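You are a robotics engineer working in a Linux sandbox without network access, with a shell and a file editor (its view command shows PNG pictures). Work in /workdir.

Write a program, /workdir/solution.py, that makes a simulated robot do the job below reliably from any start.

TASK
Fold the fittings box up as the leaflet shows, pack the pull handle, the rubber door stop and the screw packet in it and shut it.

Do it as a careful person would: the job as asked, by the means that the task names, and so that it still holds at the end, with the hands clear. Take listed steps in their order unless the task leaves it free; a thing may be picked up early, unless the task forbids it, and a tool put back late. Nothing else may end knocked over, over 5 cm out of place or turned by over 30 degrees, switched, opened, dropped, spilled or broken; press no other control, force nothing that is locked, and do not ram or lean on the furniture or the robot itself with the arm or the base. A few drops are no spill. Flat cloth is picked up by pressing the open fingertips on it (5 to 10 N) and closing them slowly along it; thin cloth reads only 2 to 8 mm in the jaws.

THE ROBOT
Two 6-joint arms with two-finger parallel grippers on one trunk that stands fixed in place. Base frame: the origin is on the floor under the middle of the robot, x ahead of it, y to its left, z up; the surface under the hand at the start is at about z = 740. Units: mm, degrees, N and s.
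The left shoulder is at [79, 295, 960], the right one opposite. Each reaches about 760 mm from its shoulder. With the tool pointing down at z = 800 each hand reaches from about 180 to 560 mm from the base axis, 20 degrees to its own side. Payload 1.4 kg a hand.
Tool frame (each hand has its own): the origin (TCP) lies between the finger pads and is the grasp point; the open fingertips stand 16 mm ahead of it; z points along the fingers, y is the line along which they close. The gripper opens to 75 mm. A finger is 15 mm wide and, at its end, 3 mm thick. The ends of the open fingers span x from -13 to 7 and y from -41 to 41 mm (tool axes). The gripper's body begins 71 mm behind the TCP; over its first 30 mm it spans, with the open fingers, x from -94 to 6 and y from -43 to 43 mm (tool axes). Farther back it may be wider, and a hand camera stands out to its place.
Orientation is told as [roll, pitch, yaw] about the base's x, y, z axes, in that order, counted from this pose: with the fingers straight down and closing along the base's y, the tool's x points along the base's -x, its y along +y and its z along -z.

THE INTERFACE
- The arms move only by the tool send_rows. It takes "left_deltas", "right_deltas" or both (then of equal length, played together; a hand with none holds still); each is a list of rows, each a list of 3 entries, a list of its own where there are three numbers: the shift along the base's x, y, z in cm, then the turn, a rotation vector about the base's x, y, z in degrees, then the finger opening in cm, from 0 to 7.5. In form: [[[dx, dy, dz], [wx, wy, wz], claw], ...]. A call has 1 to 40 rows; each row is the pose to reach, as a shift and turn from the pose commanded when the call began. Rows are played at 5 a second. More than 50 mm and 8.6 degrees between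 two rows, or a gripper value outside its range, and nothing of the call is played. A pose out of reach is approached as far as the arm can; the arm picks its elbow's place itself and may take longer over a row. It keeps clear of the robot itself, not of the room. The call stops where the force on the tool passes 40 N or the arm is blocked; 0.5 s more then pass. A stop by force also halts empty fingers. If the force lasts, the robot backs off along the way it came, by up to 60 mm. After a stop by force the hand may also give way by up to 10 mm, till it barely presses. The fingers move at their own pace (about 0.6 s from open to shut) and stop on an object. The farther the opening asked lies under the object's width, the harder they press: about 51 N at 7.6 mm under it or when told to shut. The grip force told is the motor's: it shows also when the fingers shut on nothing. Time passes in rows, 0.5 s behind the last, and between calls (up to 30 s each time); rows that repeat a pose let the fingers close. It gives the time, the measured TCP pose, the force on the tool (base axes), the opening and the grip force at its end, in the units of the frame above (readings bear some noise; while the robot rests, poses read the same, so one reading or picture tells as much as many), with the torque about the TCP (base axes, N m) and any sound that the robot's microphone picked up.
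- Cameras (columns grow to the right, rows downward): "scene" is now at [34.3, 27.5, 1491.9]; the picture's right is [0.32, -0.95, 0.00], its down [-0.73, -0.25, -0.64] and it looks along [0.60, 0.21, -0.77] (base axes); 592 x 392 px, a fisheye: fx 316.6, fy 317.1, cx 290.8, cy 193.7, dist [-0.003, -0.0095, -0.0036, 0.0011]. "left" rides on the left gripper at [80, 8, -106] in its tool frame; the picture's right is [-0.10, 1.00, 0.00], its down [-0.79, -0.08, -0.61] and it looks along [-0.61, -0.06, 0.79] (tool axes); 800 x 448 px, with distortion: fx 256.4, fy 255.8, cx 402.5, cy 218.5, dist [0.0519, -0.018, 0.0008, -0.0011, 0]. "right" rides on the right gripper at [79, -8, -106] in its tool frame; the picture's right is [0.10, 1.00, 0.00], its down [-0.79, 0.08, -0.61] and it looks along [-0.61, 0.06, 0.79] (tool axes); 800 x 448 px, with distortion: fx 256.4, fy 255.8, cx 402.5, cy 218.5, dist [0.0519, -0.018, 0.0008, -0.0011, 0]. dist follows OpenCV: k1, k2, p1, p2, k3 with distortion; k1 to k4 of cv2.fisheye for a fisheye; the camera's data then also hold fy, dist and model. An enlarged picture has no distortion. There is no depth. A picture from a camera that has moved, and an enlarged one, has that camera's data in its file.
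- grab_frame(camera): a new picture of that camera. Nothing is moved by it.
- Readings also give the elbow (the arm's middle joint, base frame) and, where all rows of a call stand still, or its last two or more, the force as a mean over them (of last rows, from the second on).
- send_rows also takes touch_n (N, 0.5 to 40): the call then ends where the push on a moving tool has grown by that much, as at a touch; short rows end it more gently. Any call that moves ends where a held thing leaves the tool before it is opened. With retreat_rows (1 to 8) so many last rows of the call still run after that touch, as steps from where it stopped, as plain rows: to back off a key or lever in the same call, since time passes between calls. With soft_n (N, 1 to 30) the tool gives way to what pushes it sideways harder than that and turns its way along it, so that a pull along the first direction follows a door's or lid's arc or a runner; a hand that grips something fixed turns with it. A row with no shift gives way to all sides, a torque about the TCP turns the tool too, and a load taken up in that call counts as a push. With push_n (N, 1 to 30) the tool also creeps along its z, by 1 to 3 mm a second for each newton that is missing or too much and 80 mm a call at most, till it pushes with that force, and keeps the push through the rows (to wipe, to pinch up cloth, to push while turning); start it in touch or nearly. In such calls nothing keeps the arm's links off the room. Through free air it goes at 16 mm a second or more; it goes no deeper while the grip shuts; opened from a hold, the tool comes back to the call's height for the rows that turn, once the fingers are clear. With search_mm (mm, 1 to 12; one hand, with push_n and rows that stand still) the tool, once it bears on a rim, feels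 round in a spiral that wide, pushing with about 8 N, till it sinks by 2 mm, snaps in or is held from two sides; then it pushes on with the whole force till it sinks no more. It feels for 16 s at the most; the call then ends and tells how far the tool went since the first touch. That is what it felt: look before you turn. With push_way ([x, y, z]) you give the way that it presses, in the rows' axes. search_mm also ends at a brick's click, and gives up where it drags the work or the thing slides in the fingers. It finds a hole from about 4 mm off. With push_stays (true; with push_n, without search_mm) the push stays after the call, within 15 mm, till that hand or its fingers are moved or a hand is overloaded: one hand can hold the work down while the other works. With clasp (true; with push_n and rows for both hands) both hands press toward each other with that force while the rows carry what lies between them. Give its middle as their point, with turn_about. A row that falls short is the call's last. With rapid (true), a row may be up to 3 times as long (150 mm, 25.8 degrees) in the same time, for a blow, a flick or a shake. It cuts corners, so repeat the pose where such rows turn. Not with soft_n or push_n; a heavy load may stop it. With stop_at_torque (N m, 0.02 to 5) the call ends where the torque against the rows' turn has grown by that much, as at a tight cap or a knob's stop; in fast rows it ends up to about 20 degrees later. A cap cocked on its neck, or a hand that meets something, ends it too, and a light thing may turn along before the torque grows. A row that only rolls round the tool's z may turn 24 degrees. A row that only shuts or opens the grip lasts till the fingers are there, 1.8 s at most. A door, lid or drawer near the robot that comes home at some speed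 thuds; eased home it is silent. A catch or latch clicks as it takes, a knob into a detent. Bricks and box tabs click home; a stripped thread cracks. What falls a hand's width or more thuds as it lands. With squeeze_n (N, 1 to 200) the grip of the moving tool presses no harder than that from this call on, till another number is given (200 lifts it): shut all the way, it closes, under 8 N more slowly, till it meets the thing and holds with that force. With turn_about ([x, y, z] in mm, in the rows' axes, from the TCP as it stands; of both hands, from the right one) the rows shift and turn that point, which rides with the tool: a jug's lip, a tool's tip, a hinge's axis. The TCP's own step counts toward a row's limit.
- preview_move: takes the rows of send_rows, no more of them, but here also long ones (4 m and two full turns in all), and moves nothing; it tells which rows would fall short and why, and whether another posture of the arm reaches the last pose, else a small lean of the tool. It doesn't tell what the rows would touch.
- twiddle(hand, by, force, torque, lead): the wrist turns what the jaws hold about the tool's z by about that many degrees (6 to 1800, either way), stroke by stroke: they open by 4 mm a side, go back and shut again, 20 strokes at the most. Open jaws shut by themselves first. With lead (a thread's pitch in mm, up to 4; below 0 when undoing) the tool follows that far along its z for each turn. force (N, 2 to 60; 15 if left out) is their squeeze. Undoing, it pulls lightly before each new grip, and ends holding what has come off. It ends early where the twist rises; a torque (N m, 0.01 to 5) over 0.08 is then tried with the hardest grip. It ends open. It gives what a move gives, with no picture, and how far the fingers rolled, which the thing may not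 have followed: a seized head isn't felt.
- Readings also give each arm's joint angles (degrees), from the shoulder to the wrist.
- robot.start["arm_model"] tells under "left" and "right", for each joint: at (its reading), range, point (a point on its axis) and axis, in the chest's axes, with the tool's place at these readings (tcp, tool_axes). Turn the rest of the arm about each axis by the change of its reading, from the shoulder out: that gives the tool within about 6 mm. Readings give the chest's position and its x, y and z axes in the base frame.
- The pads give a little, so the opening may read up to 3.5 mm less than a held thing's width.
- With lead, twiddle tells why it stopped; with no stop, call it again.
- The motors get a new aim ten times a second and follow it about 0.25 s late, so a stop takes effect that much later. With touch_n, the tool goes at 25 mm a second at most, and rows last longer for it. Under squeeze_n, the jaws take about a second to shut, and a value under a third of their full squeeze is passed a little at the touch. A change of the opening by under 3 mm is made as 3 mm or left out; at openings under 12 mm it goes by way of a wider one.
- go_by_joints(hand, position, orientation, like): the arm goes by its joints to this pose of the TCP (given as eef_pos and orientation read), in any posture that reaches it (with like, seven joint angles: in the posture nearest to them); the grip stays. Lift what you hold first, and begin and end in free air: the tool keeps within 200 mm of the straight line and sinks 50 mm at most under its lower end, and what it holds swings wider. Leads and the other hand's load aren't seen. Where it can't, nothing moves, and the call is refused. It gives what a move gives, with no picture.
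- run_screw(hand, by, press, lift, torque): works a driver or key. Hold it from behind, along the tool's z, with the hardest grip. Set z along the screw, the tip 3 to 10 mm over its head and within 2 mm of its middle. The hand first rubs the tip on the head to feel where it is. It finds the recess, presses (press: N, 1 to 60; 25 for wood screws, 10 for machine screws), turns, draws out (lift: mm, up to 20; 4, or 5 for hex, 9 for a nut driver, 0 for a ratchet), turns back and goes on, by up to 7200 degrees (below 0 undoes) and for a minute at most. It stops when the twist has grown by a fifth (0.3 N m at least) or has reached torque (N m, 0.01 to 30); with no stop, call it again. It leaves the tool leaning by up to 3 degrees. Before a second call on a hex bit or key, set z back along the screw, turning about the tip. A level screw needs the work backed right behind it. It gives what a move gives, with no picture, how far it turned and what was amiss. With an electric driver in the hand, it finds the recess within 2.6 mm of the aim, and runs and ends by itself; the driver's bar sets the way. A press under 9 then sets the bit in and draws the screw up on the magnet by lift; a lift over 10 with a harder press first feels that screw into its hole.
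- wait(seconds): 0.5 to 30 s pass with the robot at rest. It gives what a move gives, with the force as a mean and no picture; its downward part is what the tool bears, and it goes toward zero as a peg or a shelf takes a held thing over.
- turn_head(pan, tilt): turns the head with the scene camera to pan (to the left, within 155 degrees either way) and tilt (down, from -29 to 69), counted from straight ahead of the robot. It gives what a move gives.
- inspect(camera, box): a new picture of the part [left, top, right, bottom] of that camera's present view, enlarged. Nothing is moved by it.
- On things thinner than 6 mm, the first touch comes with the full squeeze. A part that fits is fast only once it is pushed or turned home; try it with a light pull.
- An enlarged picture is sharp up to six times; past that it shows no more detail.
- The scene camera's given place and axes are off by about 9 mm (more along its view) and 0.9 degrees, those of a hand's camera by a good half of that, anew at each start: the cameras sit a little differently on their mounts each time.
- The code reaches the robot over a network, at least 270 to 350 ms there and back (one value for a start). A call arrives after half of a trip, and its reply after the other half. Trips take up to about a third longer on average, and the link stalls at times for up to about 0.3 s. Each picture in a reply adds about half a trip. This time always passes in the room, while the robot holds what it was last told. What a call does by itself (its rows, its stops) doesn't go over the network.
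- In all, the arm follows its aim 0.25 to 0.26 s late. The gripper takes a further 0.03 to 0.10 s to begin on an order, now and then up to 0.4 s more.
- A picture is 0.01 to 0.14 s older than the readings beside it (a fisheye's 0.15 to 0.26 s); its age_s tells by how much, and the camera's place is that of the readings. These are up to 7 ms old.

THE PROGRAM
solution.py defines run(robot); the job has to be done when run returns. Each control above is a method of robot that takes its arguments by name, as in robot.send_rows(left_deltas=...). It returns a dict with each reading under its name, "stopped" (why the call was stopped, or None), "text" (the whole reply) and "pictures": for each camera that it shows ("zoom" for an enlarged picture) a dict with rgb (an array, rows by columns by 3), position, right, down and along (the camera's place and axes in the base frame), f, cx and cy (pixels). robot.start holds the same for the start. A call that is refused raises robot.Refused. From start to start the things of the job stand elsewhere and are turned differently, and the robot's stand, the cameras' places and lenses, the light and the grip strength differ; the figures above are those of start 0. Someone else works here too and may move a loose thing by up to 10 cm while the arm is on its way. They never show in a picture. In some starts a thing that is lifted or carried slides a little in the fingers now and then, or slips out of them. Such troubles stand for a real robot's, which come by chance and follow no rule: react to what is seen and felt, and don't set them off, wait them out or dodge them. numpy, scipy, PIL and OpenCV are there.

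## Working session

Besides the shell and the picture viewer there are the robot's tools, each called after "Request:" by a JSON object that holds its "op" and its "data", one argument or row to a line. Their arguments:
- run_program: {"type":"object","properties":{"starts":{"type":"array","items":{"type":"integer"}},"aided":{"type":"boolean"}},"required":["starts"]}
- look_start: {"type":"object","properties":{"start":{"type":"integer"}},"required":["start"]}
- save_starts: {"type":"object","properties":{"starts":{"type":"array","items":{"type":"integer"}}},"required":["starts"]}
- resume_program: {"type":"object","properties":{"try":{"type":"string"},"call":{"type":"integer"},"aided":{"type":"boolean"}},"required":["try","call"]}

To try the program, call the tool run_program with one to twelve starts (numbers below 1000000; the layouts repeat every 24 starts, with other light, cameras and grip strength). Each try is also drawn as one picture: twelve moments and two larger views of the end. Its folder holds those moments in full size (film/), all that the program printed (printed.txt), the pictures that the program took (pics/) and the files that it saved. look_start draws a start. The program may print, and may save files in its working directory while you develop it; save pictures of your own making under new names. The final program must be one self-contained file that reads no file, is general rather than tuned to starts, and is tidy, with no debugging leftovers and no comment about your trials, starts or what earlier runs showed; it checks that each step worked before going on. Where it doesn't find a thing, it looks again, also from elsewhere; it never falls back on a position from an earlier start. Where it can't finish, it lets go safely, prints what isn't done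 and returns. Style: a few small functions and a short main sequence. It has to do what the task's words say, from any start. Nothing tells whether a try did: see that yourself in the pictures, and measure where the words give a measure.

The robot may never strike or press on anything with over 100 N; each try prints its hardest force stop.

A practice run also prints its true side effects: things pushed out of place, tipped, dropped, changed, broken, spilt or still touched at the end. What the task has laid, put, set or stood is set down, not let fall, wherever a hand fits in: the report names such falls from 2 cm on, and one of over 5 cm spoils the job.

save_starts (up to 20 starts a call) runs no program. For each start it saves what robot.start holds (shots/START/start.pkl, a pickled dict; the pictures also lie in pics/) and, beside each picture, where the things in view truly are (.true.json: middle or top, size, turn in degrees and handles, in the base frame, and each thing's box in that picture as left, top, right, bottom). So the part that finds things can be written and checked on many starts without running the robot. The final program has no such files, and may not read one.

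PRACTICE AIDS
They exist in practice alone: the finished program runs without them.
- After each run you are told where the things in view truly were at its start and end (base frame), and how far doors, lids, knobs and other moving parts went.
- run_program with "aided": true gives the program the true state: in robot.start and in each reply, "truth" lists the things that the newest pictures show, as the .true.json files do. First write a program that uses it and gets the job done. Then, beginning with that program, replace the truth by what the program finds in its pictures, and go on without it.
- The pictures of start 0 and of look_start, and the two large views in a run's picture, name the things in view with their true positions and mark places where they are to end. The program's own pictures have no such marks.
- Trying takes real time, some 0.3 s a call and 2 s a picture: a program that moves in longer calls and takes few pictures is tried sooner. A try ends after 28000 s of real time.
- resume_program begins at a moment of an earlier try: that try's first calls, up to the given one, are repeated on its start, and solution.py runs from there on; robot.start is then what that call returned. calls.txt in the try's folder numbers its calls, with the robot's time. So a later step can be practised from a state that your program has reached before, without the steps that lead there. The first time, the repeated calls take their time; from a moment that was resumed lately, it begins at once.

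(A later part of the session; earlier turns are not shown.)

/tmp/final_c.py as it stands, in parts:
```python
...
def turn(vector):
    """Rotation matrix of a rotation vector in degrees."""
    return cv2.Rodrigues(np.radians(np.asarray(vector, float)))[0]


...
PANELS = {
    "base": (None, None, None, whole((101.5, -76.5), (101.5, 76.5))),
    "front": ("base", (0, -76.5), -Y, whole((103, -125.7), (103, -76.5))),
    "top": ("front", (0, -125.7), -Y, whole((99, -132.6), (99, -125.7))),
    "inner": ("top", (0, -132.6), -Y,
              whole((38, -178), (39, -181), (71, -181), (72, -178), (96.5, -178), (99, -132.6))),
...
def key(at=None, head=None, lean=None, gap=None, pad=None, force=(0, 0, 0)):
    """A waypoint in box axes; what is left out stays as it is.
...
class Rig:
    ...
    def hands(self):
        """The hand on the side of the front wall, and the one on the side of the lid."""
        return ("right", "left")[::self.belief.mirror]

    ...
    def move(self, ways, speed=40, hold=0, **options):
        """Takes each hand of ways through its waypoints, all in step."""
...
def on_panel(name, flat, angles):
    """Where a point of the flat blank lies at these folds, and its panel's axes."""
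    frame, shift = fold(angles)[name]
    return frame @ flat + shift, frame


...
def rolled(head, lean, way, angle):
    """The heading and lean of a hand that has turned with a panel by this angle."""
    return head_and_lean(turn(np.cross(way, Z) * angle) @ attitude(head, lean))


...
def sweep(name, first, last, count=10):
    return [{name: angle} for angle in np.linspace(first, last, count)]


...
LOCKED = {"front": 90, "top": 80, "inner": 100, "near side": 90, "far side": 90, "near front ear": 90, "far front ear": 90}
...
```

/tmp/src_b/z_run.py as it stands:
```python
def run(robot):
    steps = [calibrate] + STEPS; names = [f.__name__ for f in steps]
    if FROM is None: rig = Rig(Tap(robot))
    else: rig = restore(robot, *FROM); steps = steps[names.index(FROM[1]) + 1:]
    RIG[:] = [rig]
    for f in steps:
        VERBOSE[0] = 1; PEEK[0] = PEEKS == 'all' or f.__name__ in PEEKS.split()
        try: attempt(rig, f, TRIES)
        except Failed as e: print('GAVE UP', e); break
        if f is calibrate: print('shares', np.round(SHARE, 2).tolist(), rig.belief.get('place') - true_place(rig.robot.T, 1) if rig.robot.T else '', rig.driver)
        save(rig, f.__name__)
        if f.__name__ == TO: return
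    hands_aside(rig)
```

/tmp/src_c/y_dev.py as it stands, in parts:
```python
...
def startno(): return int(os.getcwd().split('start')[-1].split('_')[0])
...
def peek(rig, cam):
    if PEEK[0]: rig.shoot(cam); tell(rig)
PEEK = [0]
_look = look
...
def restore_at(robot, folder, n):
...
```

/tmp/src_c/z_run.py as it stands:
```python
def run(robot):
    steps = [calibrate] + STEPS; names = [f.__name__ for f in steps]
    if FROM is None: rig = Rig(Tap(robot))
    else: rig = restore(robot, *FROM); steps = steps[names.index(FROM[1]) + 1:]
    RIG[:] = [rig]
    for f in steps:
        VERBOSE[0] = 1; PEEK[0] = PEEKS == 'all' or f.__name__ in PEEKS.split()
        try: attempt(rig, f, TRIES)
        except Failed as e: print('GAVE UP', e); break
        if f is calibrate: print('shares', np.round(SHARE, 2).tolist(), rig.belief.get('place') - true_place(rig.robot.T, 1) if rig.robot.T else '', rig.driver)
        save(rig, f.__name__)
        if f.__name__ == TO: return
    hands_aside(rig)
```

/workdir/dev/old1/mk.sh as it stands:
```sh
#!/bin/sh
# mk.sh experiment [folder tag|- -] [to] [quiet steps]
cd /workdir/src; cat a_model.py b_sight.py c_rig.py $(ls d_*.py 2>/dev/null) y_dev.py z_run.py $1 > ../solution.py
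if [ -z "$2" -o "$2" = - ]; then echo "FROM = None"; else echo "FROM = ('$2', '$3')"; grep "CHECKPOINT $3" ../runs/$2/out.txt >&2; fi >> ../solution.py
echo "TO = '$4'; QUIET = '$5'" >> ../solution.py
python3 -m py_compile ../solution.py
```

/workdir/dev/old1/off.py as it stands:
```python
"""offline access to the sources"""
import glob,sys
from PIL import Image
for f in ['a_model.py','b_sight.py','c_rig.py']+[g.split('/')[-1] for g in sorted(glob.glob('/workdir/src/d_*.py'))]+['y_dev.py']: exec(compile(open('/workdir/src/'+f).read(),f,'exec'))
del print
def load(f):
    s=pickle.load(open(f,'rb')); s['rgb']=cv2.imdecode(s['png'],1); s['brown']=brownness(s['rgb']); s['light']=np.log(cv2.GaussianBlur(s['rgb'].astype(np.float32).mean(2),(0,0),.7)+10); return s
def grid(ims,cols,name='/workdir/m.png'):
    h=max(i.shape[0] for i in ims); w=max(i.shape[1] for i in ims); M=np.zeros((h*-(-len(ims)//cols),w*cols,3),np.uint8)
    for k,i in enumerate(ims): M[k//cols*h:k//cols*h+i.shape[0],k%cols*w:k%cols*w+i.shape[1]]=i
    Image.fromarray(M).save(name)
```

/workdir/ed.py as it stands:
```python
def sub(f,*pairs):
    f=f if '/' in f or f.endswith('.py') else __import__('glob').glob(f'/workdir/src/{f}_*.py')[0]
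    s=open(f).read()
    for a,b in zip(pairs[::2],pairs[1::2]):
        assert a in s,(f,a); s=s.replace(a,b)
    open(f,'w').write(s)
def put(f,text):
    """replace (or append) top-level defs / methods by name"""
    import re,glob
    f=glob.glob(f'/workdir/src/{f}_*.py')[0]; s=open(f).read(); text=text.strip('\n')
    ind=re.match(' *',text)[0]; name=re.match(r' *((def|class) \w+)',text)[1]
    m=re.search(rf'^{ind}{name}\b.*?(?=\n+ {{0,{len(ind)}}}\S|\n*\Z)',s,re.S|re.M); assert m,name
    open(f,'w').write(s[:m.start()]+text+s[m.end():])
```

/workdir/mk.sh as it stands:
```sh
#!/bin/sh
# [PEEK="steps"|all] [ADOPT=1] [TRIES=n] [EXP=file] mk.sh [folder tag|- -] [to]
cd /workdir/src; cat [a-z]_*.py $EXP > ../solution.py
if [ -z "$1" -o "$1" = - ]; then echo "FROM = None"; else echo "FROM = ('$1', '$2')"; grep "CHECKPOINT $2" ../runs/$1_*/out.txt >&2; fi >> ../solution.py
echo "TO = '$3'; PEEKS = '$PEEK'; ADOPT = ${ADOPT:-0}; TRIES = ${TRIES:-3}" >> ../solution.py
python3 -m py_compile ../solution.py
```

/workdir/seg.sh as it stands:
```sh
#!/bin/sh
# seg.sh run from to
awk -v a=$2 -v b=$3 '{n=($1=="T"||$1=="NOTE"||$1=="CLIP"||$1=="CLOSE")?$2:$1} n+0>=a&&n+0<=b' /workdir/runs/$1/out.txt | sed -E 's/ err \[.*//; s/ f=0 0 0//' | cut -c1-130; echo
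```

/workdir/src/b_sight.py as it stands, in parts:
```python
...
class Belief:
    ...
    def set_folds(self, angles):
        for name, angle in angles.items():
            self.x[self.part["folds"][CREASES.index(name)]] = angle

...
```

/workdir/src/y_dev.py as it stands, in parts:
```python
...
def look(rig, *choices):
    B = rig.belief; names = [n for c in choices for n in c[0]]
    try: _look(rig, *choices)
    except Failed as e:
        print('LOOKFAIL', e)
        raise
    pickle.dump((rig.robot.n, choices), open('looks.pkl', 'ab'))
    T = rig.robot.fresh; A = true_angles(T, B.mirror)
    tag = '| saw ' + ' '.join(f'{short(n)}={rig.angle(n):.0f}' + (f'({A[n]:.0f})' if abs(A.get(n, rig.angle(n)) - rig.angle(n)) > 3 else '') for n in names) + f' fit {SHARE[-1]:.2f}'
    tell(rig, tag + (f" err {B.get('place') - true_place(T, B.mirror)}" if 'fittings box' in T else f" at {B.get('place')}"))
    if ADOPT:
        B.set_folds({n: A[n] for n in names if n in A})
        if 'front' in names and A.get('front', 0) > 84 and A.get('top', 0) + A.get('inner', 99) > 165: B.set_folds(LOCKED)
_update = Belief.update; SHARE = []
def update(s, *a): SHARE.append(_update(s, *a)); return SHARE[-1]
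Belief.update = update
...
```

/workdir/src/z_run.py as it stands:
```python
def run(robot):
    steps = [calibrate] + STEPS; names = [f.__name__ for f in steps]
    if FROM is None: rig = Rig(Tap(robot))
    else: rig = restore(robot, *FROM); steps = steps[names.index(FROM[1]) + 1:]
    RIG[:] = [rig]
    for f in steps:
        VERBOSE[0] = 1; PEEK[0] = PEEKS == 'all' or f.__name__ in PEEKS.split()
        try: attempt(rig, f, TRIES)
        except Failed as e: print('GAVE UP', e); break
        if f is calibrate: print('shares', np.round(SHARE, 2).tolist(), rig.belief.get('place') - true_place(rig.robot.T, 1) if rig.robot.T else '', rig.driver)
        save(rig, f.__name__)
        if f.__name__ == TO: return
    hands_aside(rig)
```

```bash
cd /workdir && cat src/f_fold.py src/x_main.py
```

```text
# ---------------------------------------------------------------- folding

def on_panel(name, flat, angles):
    """Where a point of the flat blank lies at these folds, and its panel's axes."""
    frame, shift = fold(angles)[name]
    return frame @ flat + shift, frame


def hold(rig, hand, at, lean, press=22, edge=0):
    """Brings the box to its work place and pins it to the table there with shut fingers."""
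    place_box(rig, edge)
    if hand not in rig.pinning():
        at = np.array([*at, CARD])
        rig.move({hand: [key(at + 80 * Z, 180, (0, lean), 0, 0), key(at + 10 * Z)]})
        rig.move({hand: [key(at), key(force=-press * Z)]}, 12)
        look(rig)


def outer_pad(head, way, gap):
    return np.sign(attitude(head, (0, 0))[:, 1] @ way) * gap / 2


def rolled(head, lean, way, angle):
    """The heading and lean of a hand that has turned with a panel by this angle."""
    return head_and_lean(turn(np.cross(way, Z) * angle) @ attitude(head, lean))


def start_fold(rig, hand, edge, way, depth, head, lean, roll=47):
    """Catches a flat panel's edge with one finger, pins the card behind its crease with the other and rolls it up."""
    at, gap, press = np.array([*edge, CARD]) - (depth + 7) * way, depth + 15, -23 * Z - 4 * way
    pad = -outer_pad(head, way, gap)
    rolling = [key(at + 4 * way, *rolled(head, lean, way, angle), depth - 12 if angle > 25 else 0, pad * depth / gap,
                   press + (Z + 0.4 * way) * angle / 5) for angle in (0, 12, 24, 33, roll)]
    for tilt in (-2, -1, -3, -2, 0):
        rig.move({hand: [key(at + 70 * Z, *rolled(head, lean, way, tilt), gap, pad), key(at + 10 * Z)]})
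        rig.move({hand: [key(at), key(force=press), key(gap=0, force=press)]}, 10, hold=3, squeeze_n=19)
        rig.move({hand: rolling[:3]}, 28, hold=2)
        caught = rig.gap(hand) > depth - 16
        if caught:
            rig.move({hand: rolling[3:]}, 28, hold=1)
        rig.move({hand: [key(at + 4 * way + 3 * Z), key(gap=gap, pad=pad), key(at + 45 * Z, head, lean)]})
        if caught:
            return
    raise Failed("a panel's edge could not be lifted")


def bend(rig, hand, name, edge, poses, force, head, lean, wedge=2):
    """Takes a panel's raised edge with the inside of the outer finger and carries it through these folds."""
    way, path = PANELS[name][2], []
    for share, angles in zip(np.linspace(0, 1, len(poses)), poses):
        at, frame = on_panel(name, [*edge, 0], angles)
        low = max(0, 1 - 2.5 * share)
        pose, finger = rolled(head, lean, way, -wedge * low), turn(np.cross(Z, way) * wedge * low) @ Z
        at = at - 2 * frame @ way - 10 * (finger if frame[:, 2] @ finger > 0 else frame @ way)
        push = min(2 * share, 0.25 + 0.75 * share) * Z - 0.45 * low * way
        path.append(key([*at[:2], max(at[2], 2)], *pose, force=force * frame @ push))
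    at = path[0][AT] + (11 + wedge / 5) * way
    rig.move({hand: [key(at + 70 * Z, path[0][HEAD], path[0][LEAN], 70, outer_pad(head, way, 70)), key(at)]})
    rig.move({hand: path}, 14, hold=1)
    rig.insist(hand, unit(path[-1][FORCE]), 2 * force)
    peek(rig, hand)
    back = [key(waypoint[AT] + 2 * Z) for waypoint in path[-2:len(path) * 2 // 5 - 1:-1]]
    rig.move({hand: back + [key(back[-1][AT] + 10 * way), key(back[-1][AT] + 10 * way + 55 * Z)]}, 14)


def sweep(name, first, last, count=10):
    return [{name: angle} for angle in np.linspace(first, last, count)]


def any_fold(name):
    return sweep(name, -60, 140, 101) if name.endswith(" ear") else sweep(name, 0, 140, 71)


def between(names, *stages):
    steps = [np.linspace(a, b, 4)[:3] for a, b in zip(stages, stages[1:])] + [stages[-1:]]
    return [dict(zip(names, angles)) for angles in np.concatenate(steps)]


def fold_panel(rig, hand, name, edge, head, lean, peak, force, least):
    """Folds a flat panel so far over that it stays at the least angle or more when it has sprung back."""
    _, crease, way, _ = PANELS[name]
    for more in (0, 5, 10):
        if rig.angle(name) >= least:
            return
        if rig.angle(name) < 32:
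            start_fold(rig, hand, edge, way, np.subtract(edge, crease) @ way[:2], head, lean)
        bend(rig, hand, name, edge, sweep(name, 10, peak + more, 11), force, head, lean)
        make_way(rig, hand)
        look(rig, any_fold(name))
    if rig.angle(name) < least:
        raise Failed(f"the {name} does not stay up")


def fold_sides(rig):
    front, back = rig.hands()
    for name, u, lean in (("far side", 150.5, 20), ("near side", -150.5, 5)):
        hold(rig, back, (-15, 55), -38, edge=u)
        fold_panel(rig, front, name, (u, -50), 270, (0, lean), peak=148, force=7, least=68)


def swing_ear(rig, hand, name, lever):
    """Swings a standing ear in with the outer finger, tip first and rising, so that it does not dig in."""
    parent, crease, way, _ = PANELS[name]
    (u, v), path = np.sign(crease), []
    for angle in np.linspace(min(rig.angle(name) - 28, -38), 112, 8):
        at, frame = on_panel(name, np.array([u * (112 + max(0, angle) / 25), crease[1], -5]) + lever * way,
                             {parent: 74 if angle > 0 else 90, name: angle})
        lean = np.interp(angle, (-40, 0), (0, 14)) * frame[0, 2], -36 * v
        path.append(key(at, 180 - 90 * v, lean, force=0.7 * frame[:, 2]))
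    at, head = path[0][AT], path[0][HEAD]
    rig.move({hand: [key(at + 75 * Z, head, path[0][LEAN], 72, outer_pad(head, u * X, 72)), key(at)]})
    rig.move({hand: path}, 16, hold=1)
    peek(rig, hand)
    rig.move({hand: [key(path[4][AT]), key(path[3][AT] + 12 * way + 10 * Z), key(path[3][AT] + 12 * way + 65 * Z)]}, 25)


def pinch_ear(rig, hand, name, width):
    """Straddles a side wall, which doubles its ear back, and squeezes the two together."""
    u, v = np.sign(PANELS[name][1])
    away, over = np.array([u * 110, v * 128, 24]), np.array([u * 99, v * 52, 24])
    rig.move({hand: [key(away + 55 * Z, 180 - 90 * v, (0, -25 * v), 60, 0), key(away)]})
    rig.move({hand: [key(over)]}, 16)
    rig.move({hand: [key(over - u * (width / 2 - 4) * X, gap=width)]}, hold=3, squeeze_n=200)
    peek(rig, hand)
    rig.move({hand: [key(over, gap=50), key(over + 28 * v * Y), key(over + 28 * v * Y + 55 * Z)]}, 25)


def fold_ears(rig, hand, end, width, least):
    for name in (f"near {end} ear", f"far {end} ear"):
        look(rig, any_fold(name))
        for lever, share in ((43, 1), (37, 0.8), (46, 0.6)):
            if rig.angle(name) >= least:
                break
            if rig.angle(name) < 55:
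                swing_ear(rig, hand, name, lever)
            pinch_ear(rig, hand, name, width * share)
            make_way(rig, hand)
            rig.belief.set_folds({name: 90})
            look(rig, any_fold(PANELS[name][0]), any_fold(name))
        if rig.angle(name) < least:
            raise Failed(f"the {name} does not stay in")


def fold_back_ears(rig):
    front, back = rig.hands()
    hold(rig, front, (-15, -28), 30, 14)
    fold_ears(rig, back, "back", width=12, least=85)


def fold_front_ears(rig):
    """These ears are left to spring out a little, so that they lie against the front wall when it comes up."""
    front, back = rig.hands()
    hold(rig, back, (-15, 55), -38, 14)
    fold_ears(rig, front, "front", width=31, least=64)


FRONT = ("front", "top", "inner")
LOCKED = {"front": 90, "top": 80, "inner": 100, "near side": 90, "far side": 90, "near front ear": 90, "far front ear": 90}
UNLOCKED = [dict(zip(FRONT, (wall, 0.7 * curl, 0.3 * curl))) for wall in range(0, 80, 4) for curl in range(0, 140, 10)]


def raise_front(rig, hand):
    """Lifts the three front panels as one and bends them up against the ears."""
    start_fold(rig, hand, (-25, -178), -Y, 50, 180, (0, 0), 38)
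    bend(rig, hand, "inner", (-20, -178), between(FRONT, (0, 5, 5), (45, 10, 15), (84, 14, 18)), 1.5, 180, (10, 0), 35)
    make_way(rig, hand)
    look(rig, UNLOCKED)
    if rig.angle("front") < 25:
        raise Failed("the front wall does not stay up")


def along_top(wall, top, depth=58, gap=None):
    """Fingers that reach so far down over the inner wall and the wall's top, at these folds."""
    at, _ = on_panel("top", [-18, depth - 181, CARD / 2], {"front": wall, "top": top})
    return key(at, *rolled(180, (10, 0), Y, 90 - wall - top), gap, 0)


def crease_top(rig, hand):
    """Takes the inner wall and the narrow wall top together and bends them over, so that they will clear the ears."""
    wall, top = rig.angle("front"), rig.angle("top") + rig.angle("inner")
    rig.move({hand: [along_top(wall, top, -20, 44)]})
    rig.move({hand: [along_top(wall, top)]}, 20)
    rig.grasp(hand, 20)
    peek(rig, hand)
    rig.move({hand: [along_top(*folds) for folds in np.linspace((wall, top), (42, 96), 5)]}, 30, hold=1)
    peek(rig, hand)
    rig.move({hand: [along_top(47, 48)]}, 30)
    rig.move({hand: [key(gap=36), along_top(47, 48, -20)]}, 25)
    make_way(rig, hand)
    look(rig, UNLOCKED)


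def on_inner(*stages):
    """The inner finger on the inner wall, through stages of three folds and a push along v and z."""
    return [key(on_panel("inner", [-10, -166, 0], stage)[0], 180, (0, 0), 66, 33, (0, stage["v"], stage["z"]))
            for stage in between(FRONT + ("v", "z"), *stages)]


def roll_over(rig, hand):
    """Presses the inner wall down over the ears; easing off in between lets them slide back to the front wall."""
    wall, *curl = (rig.angle(name) for name in FRONT)
    level, eased, down = (68, 82, 50, -2, -8), (84, 58, 29, 0.5, -2.5), (84, 80, 58, -2, -9)
    path = on_inner((wall - 15, *curl, 0, 0), (min(76, 150 - sum(curl)), *curl, 1, -1), level)
    rig.move({hand: [key(path[0][AT] + 40 * Z, 180, (0, 0), 66, 33), path[0]]})
    rig.move({hand: path}, 14)
    peek(rig, hand)
    for _ in range(4):
        rig.move({hand: on_inner(level, eased)}, 8, hold=2)
        peek(rig, hand)
        rig.move({hand: on_inner(eased, down)}, 14)
        peek(rig, hand)
        if rig.where(hand)[2] < 38:
            rig.move({hand: on_inner(down, (88, 84, 74, -5, -4))}, 14)
            peek(rig, hand)
            return True
    return False


def lock_tabs(rig, hand):
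    """Squeezes the inner wall against the front wall; rolling the fingers lifts it over the floor or drives it down."""
    rig.move({hand: [key(gap=0, pad=18, force=(0, -4, -2))]}, 8, hold=2, squeeze_n=200)
    peek(rig, hand)
    for squeeze, roll in ((24, 14), (30, 18), (36, 22), (30, 22)):
        lifting = [key((-10, -72, 19), lean=(0, roll), pad=0)] if rig.gap(hand) > 14 else []
        rig.move({hand: lifting + [key((-10, -73, 17), lean=(0, 0), pad=0)]}, 12, hold=3, squeeze_n=200)
        peek(rig, hand)
        if 5 < rig.gap(hand) < 14:
            rig.move({hand: [key(lean=(0, -roll), force=(0, -8, -8))]}, 12, hold=3, squeeze_n=squeeze)
            peek(rig, hand)
        if rig.clicked:
            break
    rig.move({hand: [key(), key(gap=36), key(lean=(0, 0))]}, 12)


def tuck_front(rig, hand):
    if roll_over(rig, hand):
        lock_tabs(rig, hand)
    make_way(rig, hand)
    look(rig, [LOCKED] + [{**{name: rig.angle(name) for name in LOCKED}, **folds} for folds in UNLOCKED])
    if rig.angle("front") < 90:
        raise Failed("the front wall's tabs are not in their slots")


def bear_on_front(rig, hand, force):
    """Presses the front wall's top down with both fingers."""
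    rig.move({hand: [key((0, -60, 115), 92, (0, 48), 60, 0), key((0, -60, 63))]})
    rig.move({hand: [key((0, -60, 52)), key(force=-force * Z)]}, 12, hold=2)


def fold_front(rig):
    front, back = rig.hands()
    hold(rig, back, (-20, 55), -42)
    if rig.angle("front") < 25:
        raise_front(rig, front)
    if sum(rig.angle(name) for name in FRONT) < 78:
        crease_top(rig, front)
    if rig.angle("front") < 90:
        tuck_front(rig, front)
    bear_on_front(rig, front, 27)
    if not rig.clicked:
        raise Failed("the front wall's tabs did not click home")


def fold_wings(rig):
    front, back = rig.hands()
    for name, u in (("far wing", 138), ("near wing", -138)):
        hold(rig, front, (-15, 136), 25, edge=u)
        fold_panel(rig, back, name, (u, 228), 90, (0, -20), peak=168, force=8, least=84)


def fold_flap(rig):
    """The flap is only half folded: its spring against the front wall is what keeps the lid shut."""
    front, back = rig.hands()
    hold(rig, front, (-15, -12), 32)
    fold_panel(rig, back, "flap", (-15, 310), 180, (0, 0), peak=93, force=3, least=40)


def lift_lid(rig, hand):
    """Takes the standing flap and draws the lid and the back wall up by it, so that a finger fits under them."""
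    flap = max(rig.angle("flap"), 50)
    path = [key(on_panel("flap", [-30, 292, 1.5], {"back": a, "lid": -max(0, a - 40) / 2, "flap": flap})[0],
                *rolled(180, (10, 0), Y, min(a, 20 + a / 2) + flap - 90)) for a in np.linspace(lid_slope(rig), 64, 9)]
    rig.move({hand: [key(path[0][AT] + 50 * turn(flap * X) @ Y, path[0][HEAD], path[0][LEAN], 40, 0), path[0]]})
    rig.grasp(hand, 20)
    rig.move({hand: path}, 30, hold=1)
    peek(rig, hand)
    rig.move({hand: path[:2:-1]}, 30)
    rig.move({hand: [key(gap=40)]}, hold=1)
    rig.move({hand: [key(path[3][AT] + (0, 5, 40)), key(path[3][AT] + (0, 90, 30))]})


def lid_slope(rig):
    _, v, z = on_panel("lid", [0, 268.5, 0], rig.belief.angles())[0]
    return np.degrees(np.arctan2(z, v - 76.5))


def on_lid(back, lid, reach, push):
    """A fingertip on the lid's outside at these folds, so far from its crease."""
    at, frame = on_panel("lid", [-10, 125.6 + reach, -3], {"back": back, "lid": lid})
    return key(at, 180, (0, -52), 0, 0, push * frame[:, 2])


def raise_back(rig):
    """Reaches under the lid and pushes on it near its crease, which brings the back wall up."""
    front, back = rig.hands()
    hold(rig, front, (-15, 30), 36, 16)
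    if lid_slope(rig) < 10:
        lift_lid(rig, back)
        look(rig, OPEN)
    if lid_slope(rig) < 10:
        raise Failed("the lid does not stay off the table")
    rig.move({back: [key((-70, 345, 110), 180, (0, -25), 0, 0), key((-75, 305, 16), lean=(0, -52))]})
    rig.move({back: [key((-10, 238, 14)), key((-10, 212, 62)), on_lid(42, 14, 100, 0), on_lid(52, 22, 90, 0),
                     on_lid(55, 22, 35, 0)]}, 22)
    peek(rig, back)
    rig.move({back: [on_lid(70, 20, 30, 2), on_lid(92, 20, 30, 3)]}, 18, hold=1)
    peek(rig, back)
    rig.move({back: [key((-10, 120, 60)), key((-10, 200, 40)), key((-40, 310, 50), lean=(0, -20))]}, 25)
    make_way(rig, back)
    look(rig, OPEN)
    if lid_slope(rig) < 28:
        raise Failed("the back wall does not stay up")


# ---------------------------------------------------------------- the job

STEPS = [clear_table, fold_sides, fold_back_ears, fold_front_ears, fold_front, fold_wings, fold_flap, raise_back,
         pack, shut]


def let_go(rig):
    for hand in SIDE:
        if rig.where(hand)[2] < 80:
            make_way(rig, hand)


def attempt(rig, step, tries=3):
    """Does a step; when it fails, looks at the box, draws it back to its place and does what is left of the step."""
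    for done in range(tries):
        try:
            if done and step in STEPS[1:]:
                hands_aside(rig)
                look(rig)
                place_box(rig)
            return step(rig)
        except Failed:
            if done == tries - 1:
                raise
        finally:
            let_go(rig)


def run(robot):
    rig = Rig(robot)
    try:
        for step in [calibrate] + STEPS:
            attempt(rig, step)
    except (Failed, robot.Refused) as trouble:
        print(f"Not done from '{step.__name__}' on: {trouble}")
    hands_aside(rig)
```

```bash
cd /workdir && ./seg.sh 088_start253 176 246
```

```text
176 l at=-24 -45 23 o=181 0 0 d=-2 3 -1 F=-1 -1 -2 g=0
176 r at=-28 195 23 o=181 0 0 d=-3 -2 -1 F=-1 -1 -3 g=0
177 l at=-25 -29 3 o=181 0 0 d=-1 2 -1 f=0 4 -6 F=4 5 -7 g=0
177 r at=-34 210 3 o=181 0 0 d=-4 10 0 f=-1 4 -6 F=-3 5 -4 g=0
178 l at=-25 -29 93 o=181 0 0 d=1 -3 0 F=0 0 3 g=0
178 r at=-34 210 93 o=181 0 0 d=0 -3 1 F=0 0 3 g=0
179 l at=-172 -397 250 o=181 0 0 d=1 -1 0 F=1 -3 1 g=0
179 r at=-189 543 250 o=181 0 0 d=-3 2 2 F=2 3 3 g=0
   T 180 top=88 y=64 | saw  fit 1.00
181 l at=-15 136 13 o=180 0 25 d=-2 1 -1 F=0 0 -1 g=0
182 l at=-15 136 3 o=180 0 25 d=-4 -4 -4 f=0 0 -22 F=3 1 -27 g=0
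   T 183 inner=91 | saw  fit 1.00
184 r at=90 228 13 o=90 -2 -20 d=-2 -2 2 F=0 -1 -2 g=56
185 r at=90 228 3 o=90 -2 -20 d=-6 0 -5 f=-4 0 -23 F=1 0 -26 g=45
186 r at=94 228 3 o=86 23 -21 d=-2 0 -2 f=-2 0 -18 F=-8 1 -11 g=34
187 r at=94 228 3 o=81 45 -22 d=-7 7 -8 f=0 0 -14 F=-1 -1 -15 g=29
188 r at=90 228 48 o=90 0 -20 d=0 1 0 F=7 0 0 g=56
189 r at=147 228 2 o=90 -2 -20 d=-2 -3 1 F=0 0 -2 g=70
190 r at=69 228 9 o=90 0 -20 d=-27 6 -7 f=-2 0 -8 F=-1 0 -12 g=70
191 r at=120 228 85 o=90 0 -20 d=0 0 0 F=0 0 2 g=70
192 r at=0 335 115 o=90 0 0 d=-2 2 0 F=-4 2 0 g=70
   T 193 fw=64 | saw fw=66 fit 0.95
194 r at=147 228 2 o=90 -2 -20 d=-3 -2 0 F=0 -1 -2 g=70
195 r at=68 228 7 o=90 0 -20 d=-27 6 -5 f=-1 0 -8 F=0 0 -16 g=70
196 r at=118 228 86 o=90 0 -20 d=-1 1 1 F=0 1 2 g=70
197 r at=0 335 115 o=90 0 0 d=-2 0 -1 F=-5 2 0 g=70
   T 198  | saw fw=66 fit 0.95
199 r at=147 228 2 o=90 -2 -20 d=-3 -3 1 F=-1 -1 -2 g=70
200 r at=68 228 4 o=90 0 -20 d=-31 10 -3 f=0 0 -8 F=1 -1 -18 g=70
201 r at=117 228 86 o=90 0 -20 d=-2 2 2 F=0 0 3 g=70
202 r at=0 335 115 o=90 0 0 d=-1 2 -1 F=-4 2 0 g=70
   T 203  | saw fw=66 fit 0.95
204 l at=0 -205 115 o=180 0 0 d=-2 -1 1 F=0 -1 2 g=0
205 l at=-178 -410 250 o=180 0 0 d=-1 -5 1 F=2 -3 2 g=0
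205 r at=-178 530 250 o=180 0 0 d=0 0 1 F=2 3 2 g=70
   T 206  | saw  fit 1.00
207 l at=-15 136 13 o=180 0 25 d=-1 0 0 F=0 1 -2 g=0
208 l at=-15 136 3 o=180 0 25 d=-3 -5 -4 f=0 0 -22 F=1 0 -26 g=0
   T 209  | saw  fit 1.00
210 r at=147 228 2 o=90 -2 -20 d=-2 -3 1 F=-1 1 -2 g=70
211 r at=69 228 9 o=90 0 -20 d=-36 9 -7 f=-2 0 -8 F=-1 -1 -15 g=70
212 r at=120 228 85 o=90 0 -20 d=-1 0 0 F=1 1 2 g=70
213 r at=0 335 115 o=90 0 0 d=-1 1 0 F=-3 1 -1 g=70
   T 214 fw=65 | saw fw=66 fit 0.95
215 r at=147 228 2 o=90 -2 -20 d=-3 -2 0 F=-1 0 -2 g=70
216 r at=68 228 7 o=90 0 -20 d=-27 7 -5 f=-1 0 -8 F=0 -2 -18 g=70
217 r at=118 228 86 o=90 0 -20 d=-1 -1 1 F=0 0 2 g=70
218 r at=0 335 115 o=90 0 0 d=0 1 0 F=-4 2 0 g=70
   T 219  | saw fw=66 fit 0.95
220 r at=147 228 2 o=90 -2 -20 d=-3 -1 0 F=0 -1 -1 g=70
221 r at=68 228 4 o=90 0 -20 d=-34 11 -3 f=0 0 -8 F=1 -1 -20 g=70
222 r at=117 228 86 o=90 0 -20 d=1 0 3 F=0 1 3 g=70
223 r at=0 335 115 o=90 0 0 d=-2 1 1 F=-4 2 -1 g=70
   T 224  | saw fw=68 fit 0.95
225 l at=0 -205 115 o=180 0 0 d=0 -1 2 F=-1 0 2 g=0
226 l at=-179 -410 250 o=180 0 0 d=0 -3 0 F=1 -1 2 g=0
226 r at=-177 530 250 o=180 0 0 d=-4 1 0 F=1 2 2 g=70
   T 227  | saw  fit 1.00
228 l at=-15 136 13 o=180 0 25 d=-3 3 1 F=0 1 -1 g=0
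229 l at=-15 136 3 o=180 0 25 d=-4 -2 -4 f=0 0 -22 F=4 2 -27 g=0
   T 230  | saw  fit 1.00
231 r at=147 228 2 o=90 -2 -20 d=-1 -1 0 F=-1 -1 -2 g=70
232 r at=69 228 9 o=90 0 -20 d=-41 10 -7 f=-2 0 -8 F=1 -1 -17 g=70
233 r at=120 228 85 o=90 0 -20 d=1 1 1 F=0 1 3 g=70
234 r at=0 335 115 o=90 0 0 d=-1 1 1 F=-4 2 0 g=70
   T 235  | saw fw=68 fit 0.95
236 r at=147 228 2 o=90 -2 -20 d=-4 -1 -1 F=-1 0 -4 g=70
237 r at=68 228 7 o=90 0 -20 d=-33 9 -5 f=-1 0 -8 F=0 0 -19 g=70
238 r at=118 228 86 o=90 0 -20 d=1 -1 2 F=0 0 2 g=70
239 r at=0 335 115 o=90 0 0 d=-1 1 0 F=-4 2 0 g=70
   T 240  | saw fw=68 fit 0.95
241 r at=147 228 2 o=90 -2 -20 d=-3 -1 0 F=-1 0 -2 g=70
242 r at=68 228 4 o=90 0 -20 d=-31 9 -2 f=0 0 -8 F=0 0 -18 g=70
243 r at=117 228 86 o=90 0 -20 d=-2 -1 0 F=1 1 3 g=70
244 r at=0 335 115 o=90 0 0 d=-1 1 1 F=-4 2 0 g=70
   T 245  | saw fw=68 fit 0.95
246 l at=0 -205 115 o=180 0 0 d=-3 -2 0 F=0 0 3 g=0
```

```bash
cd /workdir && for d in runs/08[0-58]_start*; do [ -f $d/out.txt ] && grep -H -E "at=(-?6[89]) 228" $d/out.txt | head -3 | sed 's/runs.//; s/.out.txt//' ; done | cut -c1-110; ls runs | tail -30; cat off.py | head -60; cat sh.py
```

```text
083_start102:209 l at=69 228 9 o=90 0 -20 d=0 2 -6 f=-2 0 -8 F=-3 1 -8 g=70
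083_start102:219 l at=-69 228 9 o=90 0 -20 d=-2 1 -4 f=2 0 -8 F=6 -1 -8 g=70
083_start109:193 r at=69 228 9 o=90 0 -20 d=0 2 -3 f=-2 0 -8 F=-3 -1 -11 g=70
083_start109:203 r at=-69 228 9 o=90 0 -20 d=1 0 -2 f=2 0 -8 F=5 0 -9 g=70
083_start112:188 r at=69 228 9 o=90 0 -20 d=-16 5 -3 f=-2 0 -8 F=-1 -1 -13 g=70
083_start112:198 r at=-69 228 9 o=90 0 -20 d=0 -1 -3 f=2 0 -8 F=5 -1 -7 g=71
085_start102:198 l at=69 228 9 o=90 0 -20 d=-11 3 -4 f=-2 0 -8 F=0 -2 -13 g=70
085_start102:208 l at=-69 228 9 o=90 0 -20 d=-2 -1 -4 f=2 0 -8 F=7 -1 -9 g=70
085_start109:185 r at=69 228 9 o=90 0 -20 d=-1 0 -3 f=-2 0 -8 F=-1 0 -10 g=70
085_start109:195 r at=-69 228 9 o=90 0 -20 d=2 1 -2 f=2 0 -8 F=6 -2 -9 g=71
085_start112:186 r at=69 228 9 o=90 0 -20 d=-12 4 -3 f=-2 0 -8 F=-1 0 -13 g=70
085_start112:196 r at=-69 228 9 o=90 0 -20 d=-1 0 -3 f=2 0 -8 F=7 0 -7 g=70
088_start247:191 l at=69 228 9 o=90 0 -20 d=-14 5 -3 f=-2 0 -8 F=1 -1 -14 g=70
088_start247:201 l at=-69 228 9 o=90 0 -20 d=-2 1 -3 f=2 0 -8 F=5 -1 -6 g=70
088_start250:168 r at=69 228 9 o=90 0 -20 d=-9 2 -4 f=-2 0 -8 F=-1 -1 -10 g=70
088_start250:178 r at=-69 228 9 o=90 0 -20 d=-4 1 -4 f=2 0 -8 F=5 0 -7 g=70
088_start253:190 r at=69 228 9 o=90 0 -20 d=-27 6 -7 f=-2 0 -8 F=-1 0 -12 g=70
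088_start253:195 r at=68 228 7 o=90 0 -20 d=-27 6 -5 f=-1 0 -8 F=0 0 -16 g=70
088_start253:200 r at=68 228 4 o=90 0 -20 d=-31 10 -3 f=0 0 -8 F=1 -1 -18 g=70
082_start109
082_start112
083_start102
083_start109
083_start112
084_start102
084_start109
084_start112
084_start113
085_start102
085_start109
085_start112
086_start240
086_start241
086_start242
086_start243
086_start244
086_start245
087_start246
087_start247
087_start248
087_start249
087_start250
087_start251
087_start252
087_start253
087_start257
088_start247
088_start250
088_start253
"""offline access to the sources"""
import glob,sys
from PIL import Image
for f in [g.split('/')[-1] for g in sorted(glob.glob('/workdir/src/[a-y]_*.py'))]: exec(compile(open('/workdir/src/'+f).read(),f,'exec'))
del print
def load(f):
    s=pickle.load(open(f,'rb')); s['rgb']=cv2.imdecode(s['png'],1); s.update(tones(s['rgb'])); return s
def grid(ims,cols,name='/workdir/m.png'):
    h=max(i.shape[0] for i in ims); w=max(i.shape[1] for i in ims); M=np.zeros((h*-(-len(ims)//cols),w*cols,3),np.uint8)
    for k,i in enumerate(ims): M[k//cols*h:k//cols*h+i.shape[0],k%cols*w:k%cols*w+i.shape[1]]=i
    Image.fromarray(M).save(name)
import warnings; warnings.simplefilter('ignore')
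def bel(s):
    B=Belief([0,0,0],s['mirror']); B.x=s['x'].copy(); B.fix_robot(); return B
from off import *
np.set_printoptions(precision=0)
def unaided(run,f,ref):
    c=json.load(open(f'runs/{run}/pics/{f}_zoom.json')); rgb=np.array(Image.open(f'runs/{run}/pics/{f}_zoom.png').convert('RGB'))
    s={k:np.array(v) if isinstance(v,list) else v for k,v in c.items()}
    s.update(rgb=rgb,name='scene',axes=np.array([s[k] for k in('right','down','along')]),joints=ref['joints'],gaps=ref['gaps'],x=ref['x'].copy(),mirror=ref['mirror'],T={},**tones(rgb))
    B=bel(s); s['x'][B.part['scene mount']]=0; return s
def fitted(s,brink):
    import types; B=bel(s); B.brink=brink; rig=types.SimpleNamespace(belief=B,shoot=lambda *a:s); return B,fit_box(rig,['back','lid','flap'])
def cases():
    for d in sorted(glob.glob('runs/07[789]_*')+glob.glob('runs/085*')):
        if os.path.exists(d+'/ck_shut.pkl'): yield d[5:],load(sorted(glob.glob(d+'/shots/*.pkl'))[-1]),pickle.load(open(d+'/ck_shut.pkl','rb'))[1].get('brink',0)
    ref=load(sorted(glob.glob('runs/085_start102/shots/*.pkl'))[-1])
    for r,f in (('086_start245',380),('086_start245',406),('081_start113',417),('081_start113',442)): yield r,unaided(r,f,ref),275
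if __name__=='__main__':
  for n,s,br in cases():
    B,sh=fitted(s,br); E=np.array([B.evidence(sh,a) for a in TUCKED]).reshape(3,-1)
    A=max((B.evidence(sh,{**a,'flap':B.angles()['flap']}),a['back'],a['lid']) for a in OPEN if a['back']<67)
    print(n.replace('_start',':'),B.mirror,E.max(0).astype(int),np.array(A).astype(int),'%.2f'%SHARE[-1])
```

```bash
cd /workdir && python3 - <<'P'
from ed import *
sub('y','''    try: _look(rig, *choices)
''','''    try: shot = _look(rig, *choices)
''','''> 165: B.set_folds(LOCKED)
''','''> 165: B.set_folds(LOCKED)
    return shot
''')
P
for d in runs/07[0-9]_start* runs/08[0-58]_start*; do [ -f $d/out.txt ] && { a=$(grep -E "at=(-?[67][0-9]) -50 " $d/out.txt | grep "f=" | grep -oE "d=[-0-9]+ [-0-9]+ [-0-9]+" | tr '\n' ' '); b=$(grep -E "at=(-?6[89]) 228" $d/out.txt | head -2| grep -oE "d=[-0-9]+ [-0-9]+ [-0-9]+" | tr '\n' ' '); c=$(grep -oE "saw (fs|ns|fw|nw)=[0-9]+" $d/out.txt | awk '!s[substr($2,1,2)]++{printf "%s ", $2}'); [ -n "$a$b" ] && echo "${d#runs/} S $a W $b $c"; }; done | cut -c1-150
```

```text
071_start10 S d=-55 -19 -20 d=-1 -2 3 d=1 1 3  W  fs=8 ns=72 fw=20 nw=88 
071_start18 S d=3 -1 4 d=0 1 0 d=1 1 4  W  fs=76 ns=72 fw=90 nw=88 
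071_start19 S d=5 -2 5 d=3 -3 3 d=0 -4 1 d=-1 5 3 d=0 5 3  W  fs=78 ns=74 fw=92 nw=86 
071_start2 S d=4 -2 5 d=3 -1 4 d=-3 -2 -1 d=1 -1 4 d=2 -2 4  W  fs=78 ns=76 fw=92 nw=86 
071_start3 S d=-6 -2 6 d=0 -1 2  W  fs=74 ns=72 fw=88 nw=88 
071_start9 S d=1 -3 3 d=-1 -3 1 d=1 2 3  W  fs=76 ns=72 fw=22 nw=86 
075_start0 S d=-1 -1 6 d=-4 -1 3 d=-1 0 3 d=-1 0 2  W  fs=78 ns=74 fw=92 nw=18 
075_start1 S d=3 -4 3 d=1 -4 1 d=-1 3 2  W  fs=76 ns=72 fw=94 nw=88 
075_start11 S d=-52 -17 -18 d=0 1 4 d=0 1 1 d=0 0 3  W  fs=8 ns=72 fw=90 nw=90 
075_start2 S d=5 -2 4 d=4 0 3 d=-2 -2 -1 d=0 1 4 d=0 1 3  W  fs=78 ns=76 fw=60 
075_start20 S d=-55 -16 -19 d=2 0 2 d=1 -1 0 d=0 1 3  W  fs=8 ns=70 fw=88 nw=88 
075_start3 S d=-5 -3 5 d=0 1 3  W  fs=74 ns=72 fw=86 nw=88 
075_start5 S d=1 -3 5 d=0 -4 3 d=2 5 3  W  fs=76 ns=72 fw=92 nw=88 
075_start9 S d=-3 -3 5 d=-2 -2 2 d=1 2 3  W  fs=78 ns=72 fw=90 nw=88 
077_start2 S d=5 -3 4 d=4 -1 3 d=-2 -3 -1 d=-3 0 2 d=-2 -1 1  W  fs=78 ns=76 fw=88 nw=88 
077_start21 S d=3 -3 3 d=2 -3 1 d=-2 4 1  W  fs=74 ns=70 fw=92 nw=88 
077_start4 S d=3 -3 4 d=3 -4 2 d=-2 -5 -1 d=-4 1 1 d=-4 1 0  W  fs=78 ns=74 fw=94 nw=88 
077_start6 S d=2 -1 5 d=1 0 2 d=-1 4 2  W  fs=76 ns=70 fw=92 nw=88 
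078_start12 S d=3 -4 1 d=2 -4 -1 d=-5 1 1 d=-4 1 0  W  fs=76 ns=72 fw=94 nw=86 
078_start13 S d=4 -3 1 d=-4 4 0  W  fs=72 ns=70 fw=92 nw=88 
078_start14 S d=-3 -2 6 d=-4 -1 3 d=-4 0 2 d=-2 0 1  W  fs=76 ns=74 fw=94 nw=88 
078_start7 S d=-1 -2 6 d=-1 0 2 d=-4 2 1 d=-4 1 1  W  fs=76 ns=74 fw=92 nw=88 
078_start8 S d=3 -3 4 d=2 -3 2 d=-5 3 3 d=-4 3 1 d=-3 3 1  W  fs=74 ns=76 fw=92 nw=86 
079_start15 S d=1 -2 5 d=-1 -2 2 d=-2 2 2  W  fs=76 ns=72 fw=92 nw=88 
079_start16 S d=-1 -1 6 d=-1 0 3 d=-5 2 2 d=-4 2 1  W  fs=76 ns=74 fw=92 nw=84 
079_start17 S d=-2 -3 5 d=-2 -4 3 d=1 5 3  W  fs=76 ns=72 fw=94 nw=88 
079_start22 S d=3 -3 4 d=1 -4 2 d=-5 3 2 d=-4 3 1 d=-4 3 0  W  fs=76 ns=76 fw=92 nw=88 
079_start23 S d=-2 -1 3 d=-4 0 1  W  fs=72 ns=70 fw=92 nw=88 
083_start102 S d=1 -2 5 d=-1 -2 2 d=-2 1 2  W d=0 2 -6 d=-2 1 -4  fs=76 ns=70 fw=92 nw=88 
083_start109 S d=1 -4 1 d=-3 4 1  W d=0 2 -3 d=1 0 -2  fs=72 ns=72 fw=94 nw=90 
083_start112 S d=9 0 6 d=5 1 1 d=4 1 1 d=1 0 1 d=-3 1 2 d=-3 0 1  W d=-16 5 -3 d=0 -1 -3  fs=76 ns=74 fw=94 nw=90 
085_start102 S d=-1 -1 5 d=-4 0 2 d=-3 3 1  W d=-11 3 -4 d=-2 -1 -4  fs=76 ns=70 fw=94 nw=90 
085_start109 S d=-11 -5 0 d=0 -2 0 d=1 -4 4 d=0 -4 2 d=-3 3 1  W d=-1 0 -3 d=2 1 -2  fs=76 ns=70 fw=94 nw=90 
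085_start112 S d=10 0 7 d=5 0 3 d=5 0 2 d=0 0 -1 d=-3 1 2 d=-3 0 1  W d=-12 4 -3 d=-1 0 -3  fs=76 ns=74 fw=94 nw=90 
088_start247 S d=-1 0 6 d=-2 1 3 d=-4 2 2 d=-3 1 1  W d=-14 5 -3 d=-2 1 -3  fs=76 ns=74 fw=94 nw=90 
088_start250 S d=-2 -1 4 d=-2 2 1  W d=-9 2 -4 d=-4 1 -4  fs=72 ns=70 fw=94 nw=90 
088_start253 S d=-2 -1 6 d=-3 -1 3 d=-3 4 2 d=-1 5 1  W d=-27 6 -7 d=-27 6 -5  fs=76 ns=74 fw=66 
```

```bash
cd /workdir && cat > /tmp/x.py <<'P'
def run(robot):
    n = {253: 189, 247: 190, 250: 167}[startno()]
    rig = restore_at(robot, '088', n); PEEK[0] = 1
    front, hand = rig.hands(); name, edge, poses, force, head, lean, wedge = 'far wing', (138, 228), sweep('far wing', 10, 168, 11), 8, 90, (0, -20), 2
    way, path = PANELS[name][2], []
    for share, angles in zip(np.linspace(0, 1, len(poses)), poses):
        at, frame = on_panel(name, [*edge, 0], angles)
        low = max(0, 1 - 2.5 * share)
        pose, finger = rolled(head, lean, way, -wedge * low), turn(np.cross(Z, way) * wedge * low) @ Z
        at = at - 2 * frame @ way - 10 * (finger if frame[:, 2] @ finger > 0 else frame @ way)
        push = min(2 * share, 0.25 + 0.75 * share) * Z - 0.45 * low * way
        path.append(key([*at[:2], max(at[2], 2)], *pose, force=force * frame @ push))
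    for k in path:
        rig.move({hand: [k]}, 14); peek(rig, hand)
P
EXP=/tmp/x.py ./mk.sh - -
```

```text
(no output)
```

Request:
{"op": "resume_program", "data": {
  "try": "088_start253",
  "call": 189,
  "aided": true
}}

```text
start 253: the program ran to its end; ended at 560 s after 22 calls; force stops 0; side effects: fit box lid is still touched; picture: runs/089_start253/film.png
truly, at the start (base frame, mm): fittings box middle [411.0, -31.0, 741.0], turned 157.0 degrees; pull handle middle [513.0, 295.0, 750.0], turned 158.0 degrees; fittings box inside top [410.0, -32.0, 743.0], turned 157.0 degrees; rubber door stop middle [498.0, 194.0, 750.0], turned 140.0 degrees; screw packet middle [404.0, -429.0, 750.0], turned 107.0 degrees; fittings box right front ear middle [335.0, 113.0, 741.0], turned to -0.0 degrees (shut 90.0, open 0.0); fittings box back wall middle [371.0, -124.0, 741.0], turned to -0.0 degrees (shut 90.0, open 0.0); fittings box lid middle [333.0, -212.0, 741.0], turned to 0.0 degrees (shut 90.0, open 0.0); fittings box right side middle [295.0, 19.0, 741.0], turned to 0.0 degrees (shut 90.0, open 0.0); fittings box left lid wing middle [439.0, -261.0, 741.0], turned to 0.0 degrees (shut 90.0, open 0.0); fittings box left back ear middle [487.0, -173.0, 741.0], turned to 0.0 degrees (shut 90.0, open 0.0); fittings box right lid wing middle [226.0, -170.0, 741.0], turned to 0.0 degrees (shut 90.0, open 0.0); fittings box right back ear middle [255.0, -74.0, 741.0], turned to 0.0 degrees (shut 90.0, open 0.0); fittings box lid flap middle [297.0, -296.0, 741.0], turned to 0.0 degrees (shut 90.0, open 0.0); fittings box front wall middle [451.0, 62.0, 741.0], turned to -0.0 degrees (shut 90.0, open 0.0); fittings box wall top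 middle [462.0, 88.0, 741.0], turned to -0.0 degrees (shut 90.0, open 0.0)
truly, at the end (base frame, mm): fittings box middle [394.0, 64.0, 742.0], turned -179.0 degrees; pull handle middle [513.0, 295.0, 750.0], turned 158.0 degrees; fittings box inside top [394.0, 62.0, 743.0], turned -179.0 degrees; rubber door stop middle [295.0, 297.0, 750.0], turned 155.0 degrees; screw packet middle [404.0, -429.0, 750.0], turned 107.0 degrees; fittings box back wall middle [396.0, -38.0, 741.0], turned to -0.0 degrees (shut 90.0, open 0.0); fittings box lid middle [398.0, -134.0, 741.0], turned to 0.1 degrees (shut 90.0, open 0.0); fittings box lid flap middle [399.0, -225.0, 741.0], turned to 0.1 degrees (shut 90.0, open 0.0); fittings box right back ear middle [321.0, -12.0, 766.0], turned to 88.4 degrees (shut 90.0, open 0.0); fittings box left back ear middle [470.0, -9.0, 766.0], turned to 87.8 degrees (shut 90.0, open 0.0); fittings box left lid wing middle [497.0, -135.0, 760.0], turned to 83.5 degrees (shut 90.0, open 0.0); fittings box right lid wing middle [282.0, -139.0, 742.0], turned to 0.1 degrees (shut 90.0, open 0.0); fittings box right side middle [293.0, 62.0, 766.0], turned to 89.5 degrees (shut 90.0, open 0.0); fittings box left side middle [496.0, 65.0, 766.0], turned to 89.5 degrees (shut 90.0, open 0.0); fittings box inner wall middle [393.0, 133.0, 767.0], turned to 90.9 degrees (shut 90.0, open 0.0); fittings box wall top middle [393.0, 137.0, 791.0], turned to 88.3 degrees (shut 90.0, open 0.0)
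truly, parts that move: fittings box right front ear turns from 90 (shut) to 0 (open) degrees: -0 at the start, -11.1 to 138.6 on the way, 89.6 at the end; fittings box back wall turns from 90 (shut) to 0 (open) degrees: -0 at the start, -0.1 to 0.6 on the way, -0 at the end; fittings box lid turns from 90 (shut) to 0 (open) degrees: 0 at the start, -0.3 to 0.1 on the way, 0.1 at the end; fittings box right side turns from 90 (shut) to 0 (open) degrees: 0 at the start, 0 to 140.1 on the way, 89.5 at the end; fittings box left lid wing turns from 90 (shut) to 0 (open) degrees: 0 at the start, 0 to 144.7 on the way, 83.5 at the end; fittings box left back ear turns from 90 (shut) to 0 (open) degrees: 0 at the start, -8.9 to 164.4 on the way, 87.8 at the end; fittings box right lid wing turns from 90 (shut) to 0 (open) degrees: 0 at the start, 0 to 0.1 on the way, 0.1 at the end; fittings box right back ear turns from 90 (shut) to 0 (open) degrees: 0 at the start, -11.1 to 163.3 on the way, 88.4 at the end
```

```bash
cd /workdir && ./seg.sh 089_start253 0 999; ls runs/089_start253/pics | head -30; cat mont.py | head -30
```

```text
190 r at=135 228 2 o=90 -2 -20 d=0 -4 2 f=-4 0 -1 F=-9 3 1 g=71
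   T 191 top=88 inner=91 fs=90 fbe=88 fw=9 ns=90 nbe=88 x=394 y=64 
192 r at=132 228 7 o=90 -1 -20 d=3 -3 1 f=-3 0 0 F=-9 3 3 g=71
   T 193 fw=15 
194 r at=127 228 16 o=90 -1 -20 d=4 -2 3 f=-3 0 1 F=-12 2 3 g=71
   T 195 fw=32 
196 r at=119 228 24 o=90 0 -20 d=7 -2 3 f=-4 0 1 F=-10 2 3 g=71
   T 197 fw=45 
198 r at=110 228 28 o=90 0 -20 d=4 -2 7 f=-4 0 1 F=-10 1 0 g=71
   T 199 fw=66 
200 r at=99 228 31 o=90 0 -20 d=-2 -1 6 f=-5 0 0 F=-7 1 0 g=71
   T 201 fw=89 
202 r at=91 228 30 o=90 0 -20 d=-7 0 -1 f=-5 0 -1 F=-8 2 0 g=71
   T 203 fw=123 
204 r at=83 228 27 o=90 0 -20 d=-13 1 -6 f=-5 0 -3 F=-7 1 1 g=71
   T 205 fw=145 
206 r at=77 228 23 o=90 0 -20 d=-44 12 -18 f=-5 0 -5 F=-3 2 1 g=70
   T 207 fw=84 
208 r at=72 228 16 o=90 0 -20 d=-39 13 -12 f=-3 0 -7 F=-4 1 -2 g=70
   T 209  
210 r at=69 228 9 o=90 0 -20 d=-35 12 -7 f=-2 0 -8 F=-2 -1 -13 g=70
   T 211  

235_right.json
235_right.png
237_right.json
237_right.png
239_right.json
239_right.png
241_right.json
241_right.png
243_right.json
243_right.png
245_right.json
245_right.png
247_right.json
247_right.png
249_right.json
249_right.png
252_right.json
252_right.png
254_right.json
254_right.png
256_right.json
256_right.png
import sys
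from PIL import Image, ImageDraw
def mont(files,out,cols=3,w=592):
    ims=[Image.open(f).convert('RGB') for f in files]
    ims=[i.resize((w,int(i.height*w/i.width)),Image.LANCZOS) for i in ims]
    h=max(i.height for i in ims); rows=(len(ims)+cols-1)//cols
    M=Image.new('RGB',(w*cols,h*rows))
    for k,i in enumerate(ims):
        ImageDraw.Draw(i).text((4,4),files[k].split('/')[-1],fill=(255,0,0))
        M.paste(i,(k%cols*w,k//cols*h))
    M.save(out)
if __name__=='__main__':
    mont(sys.argv[3:],'m.png',int(sys.argv[1]),int(sys.argv[2]))
```

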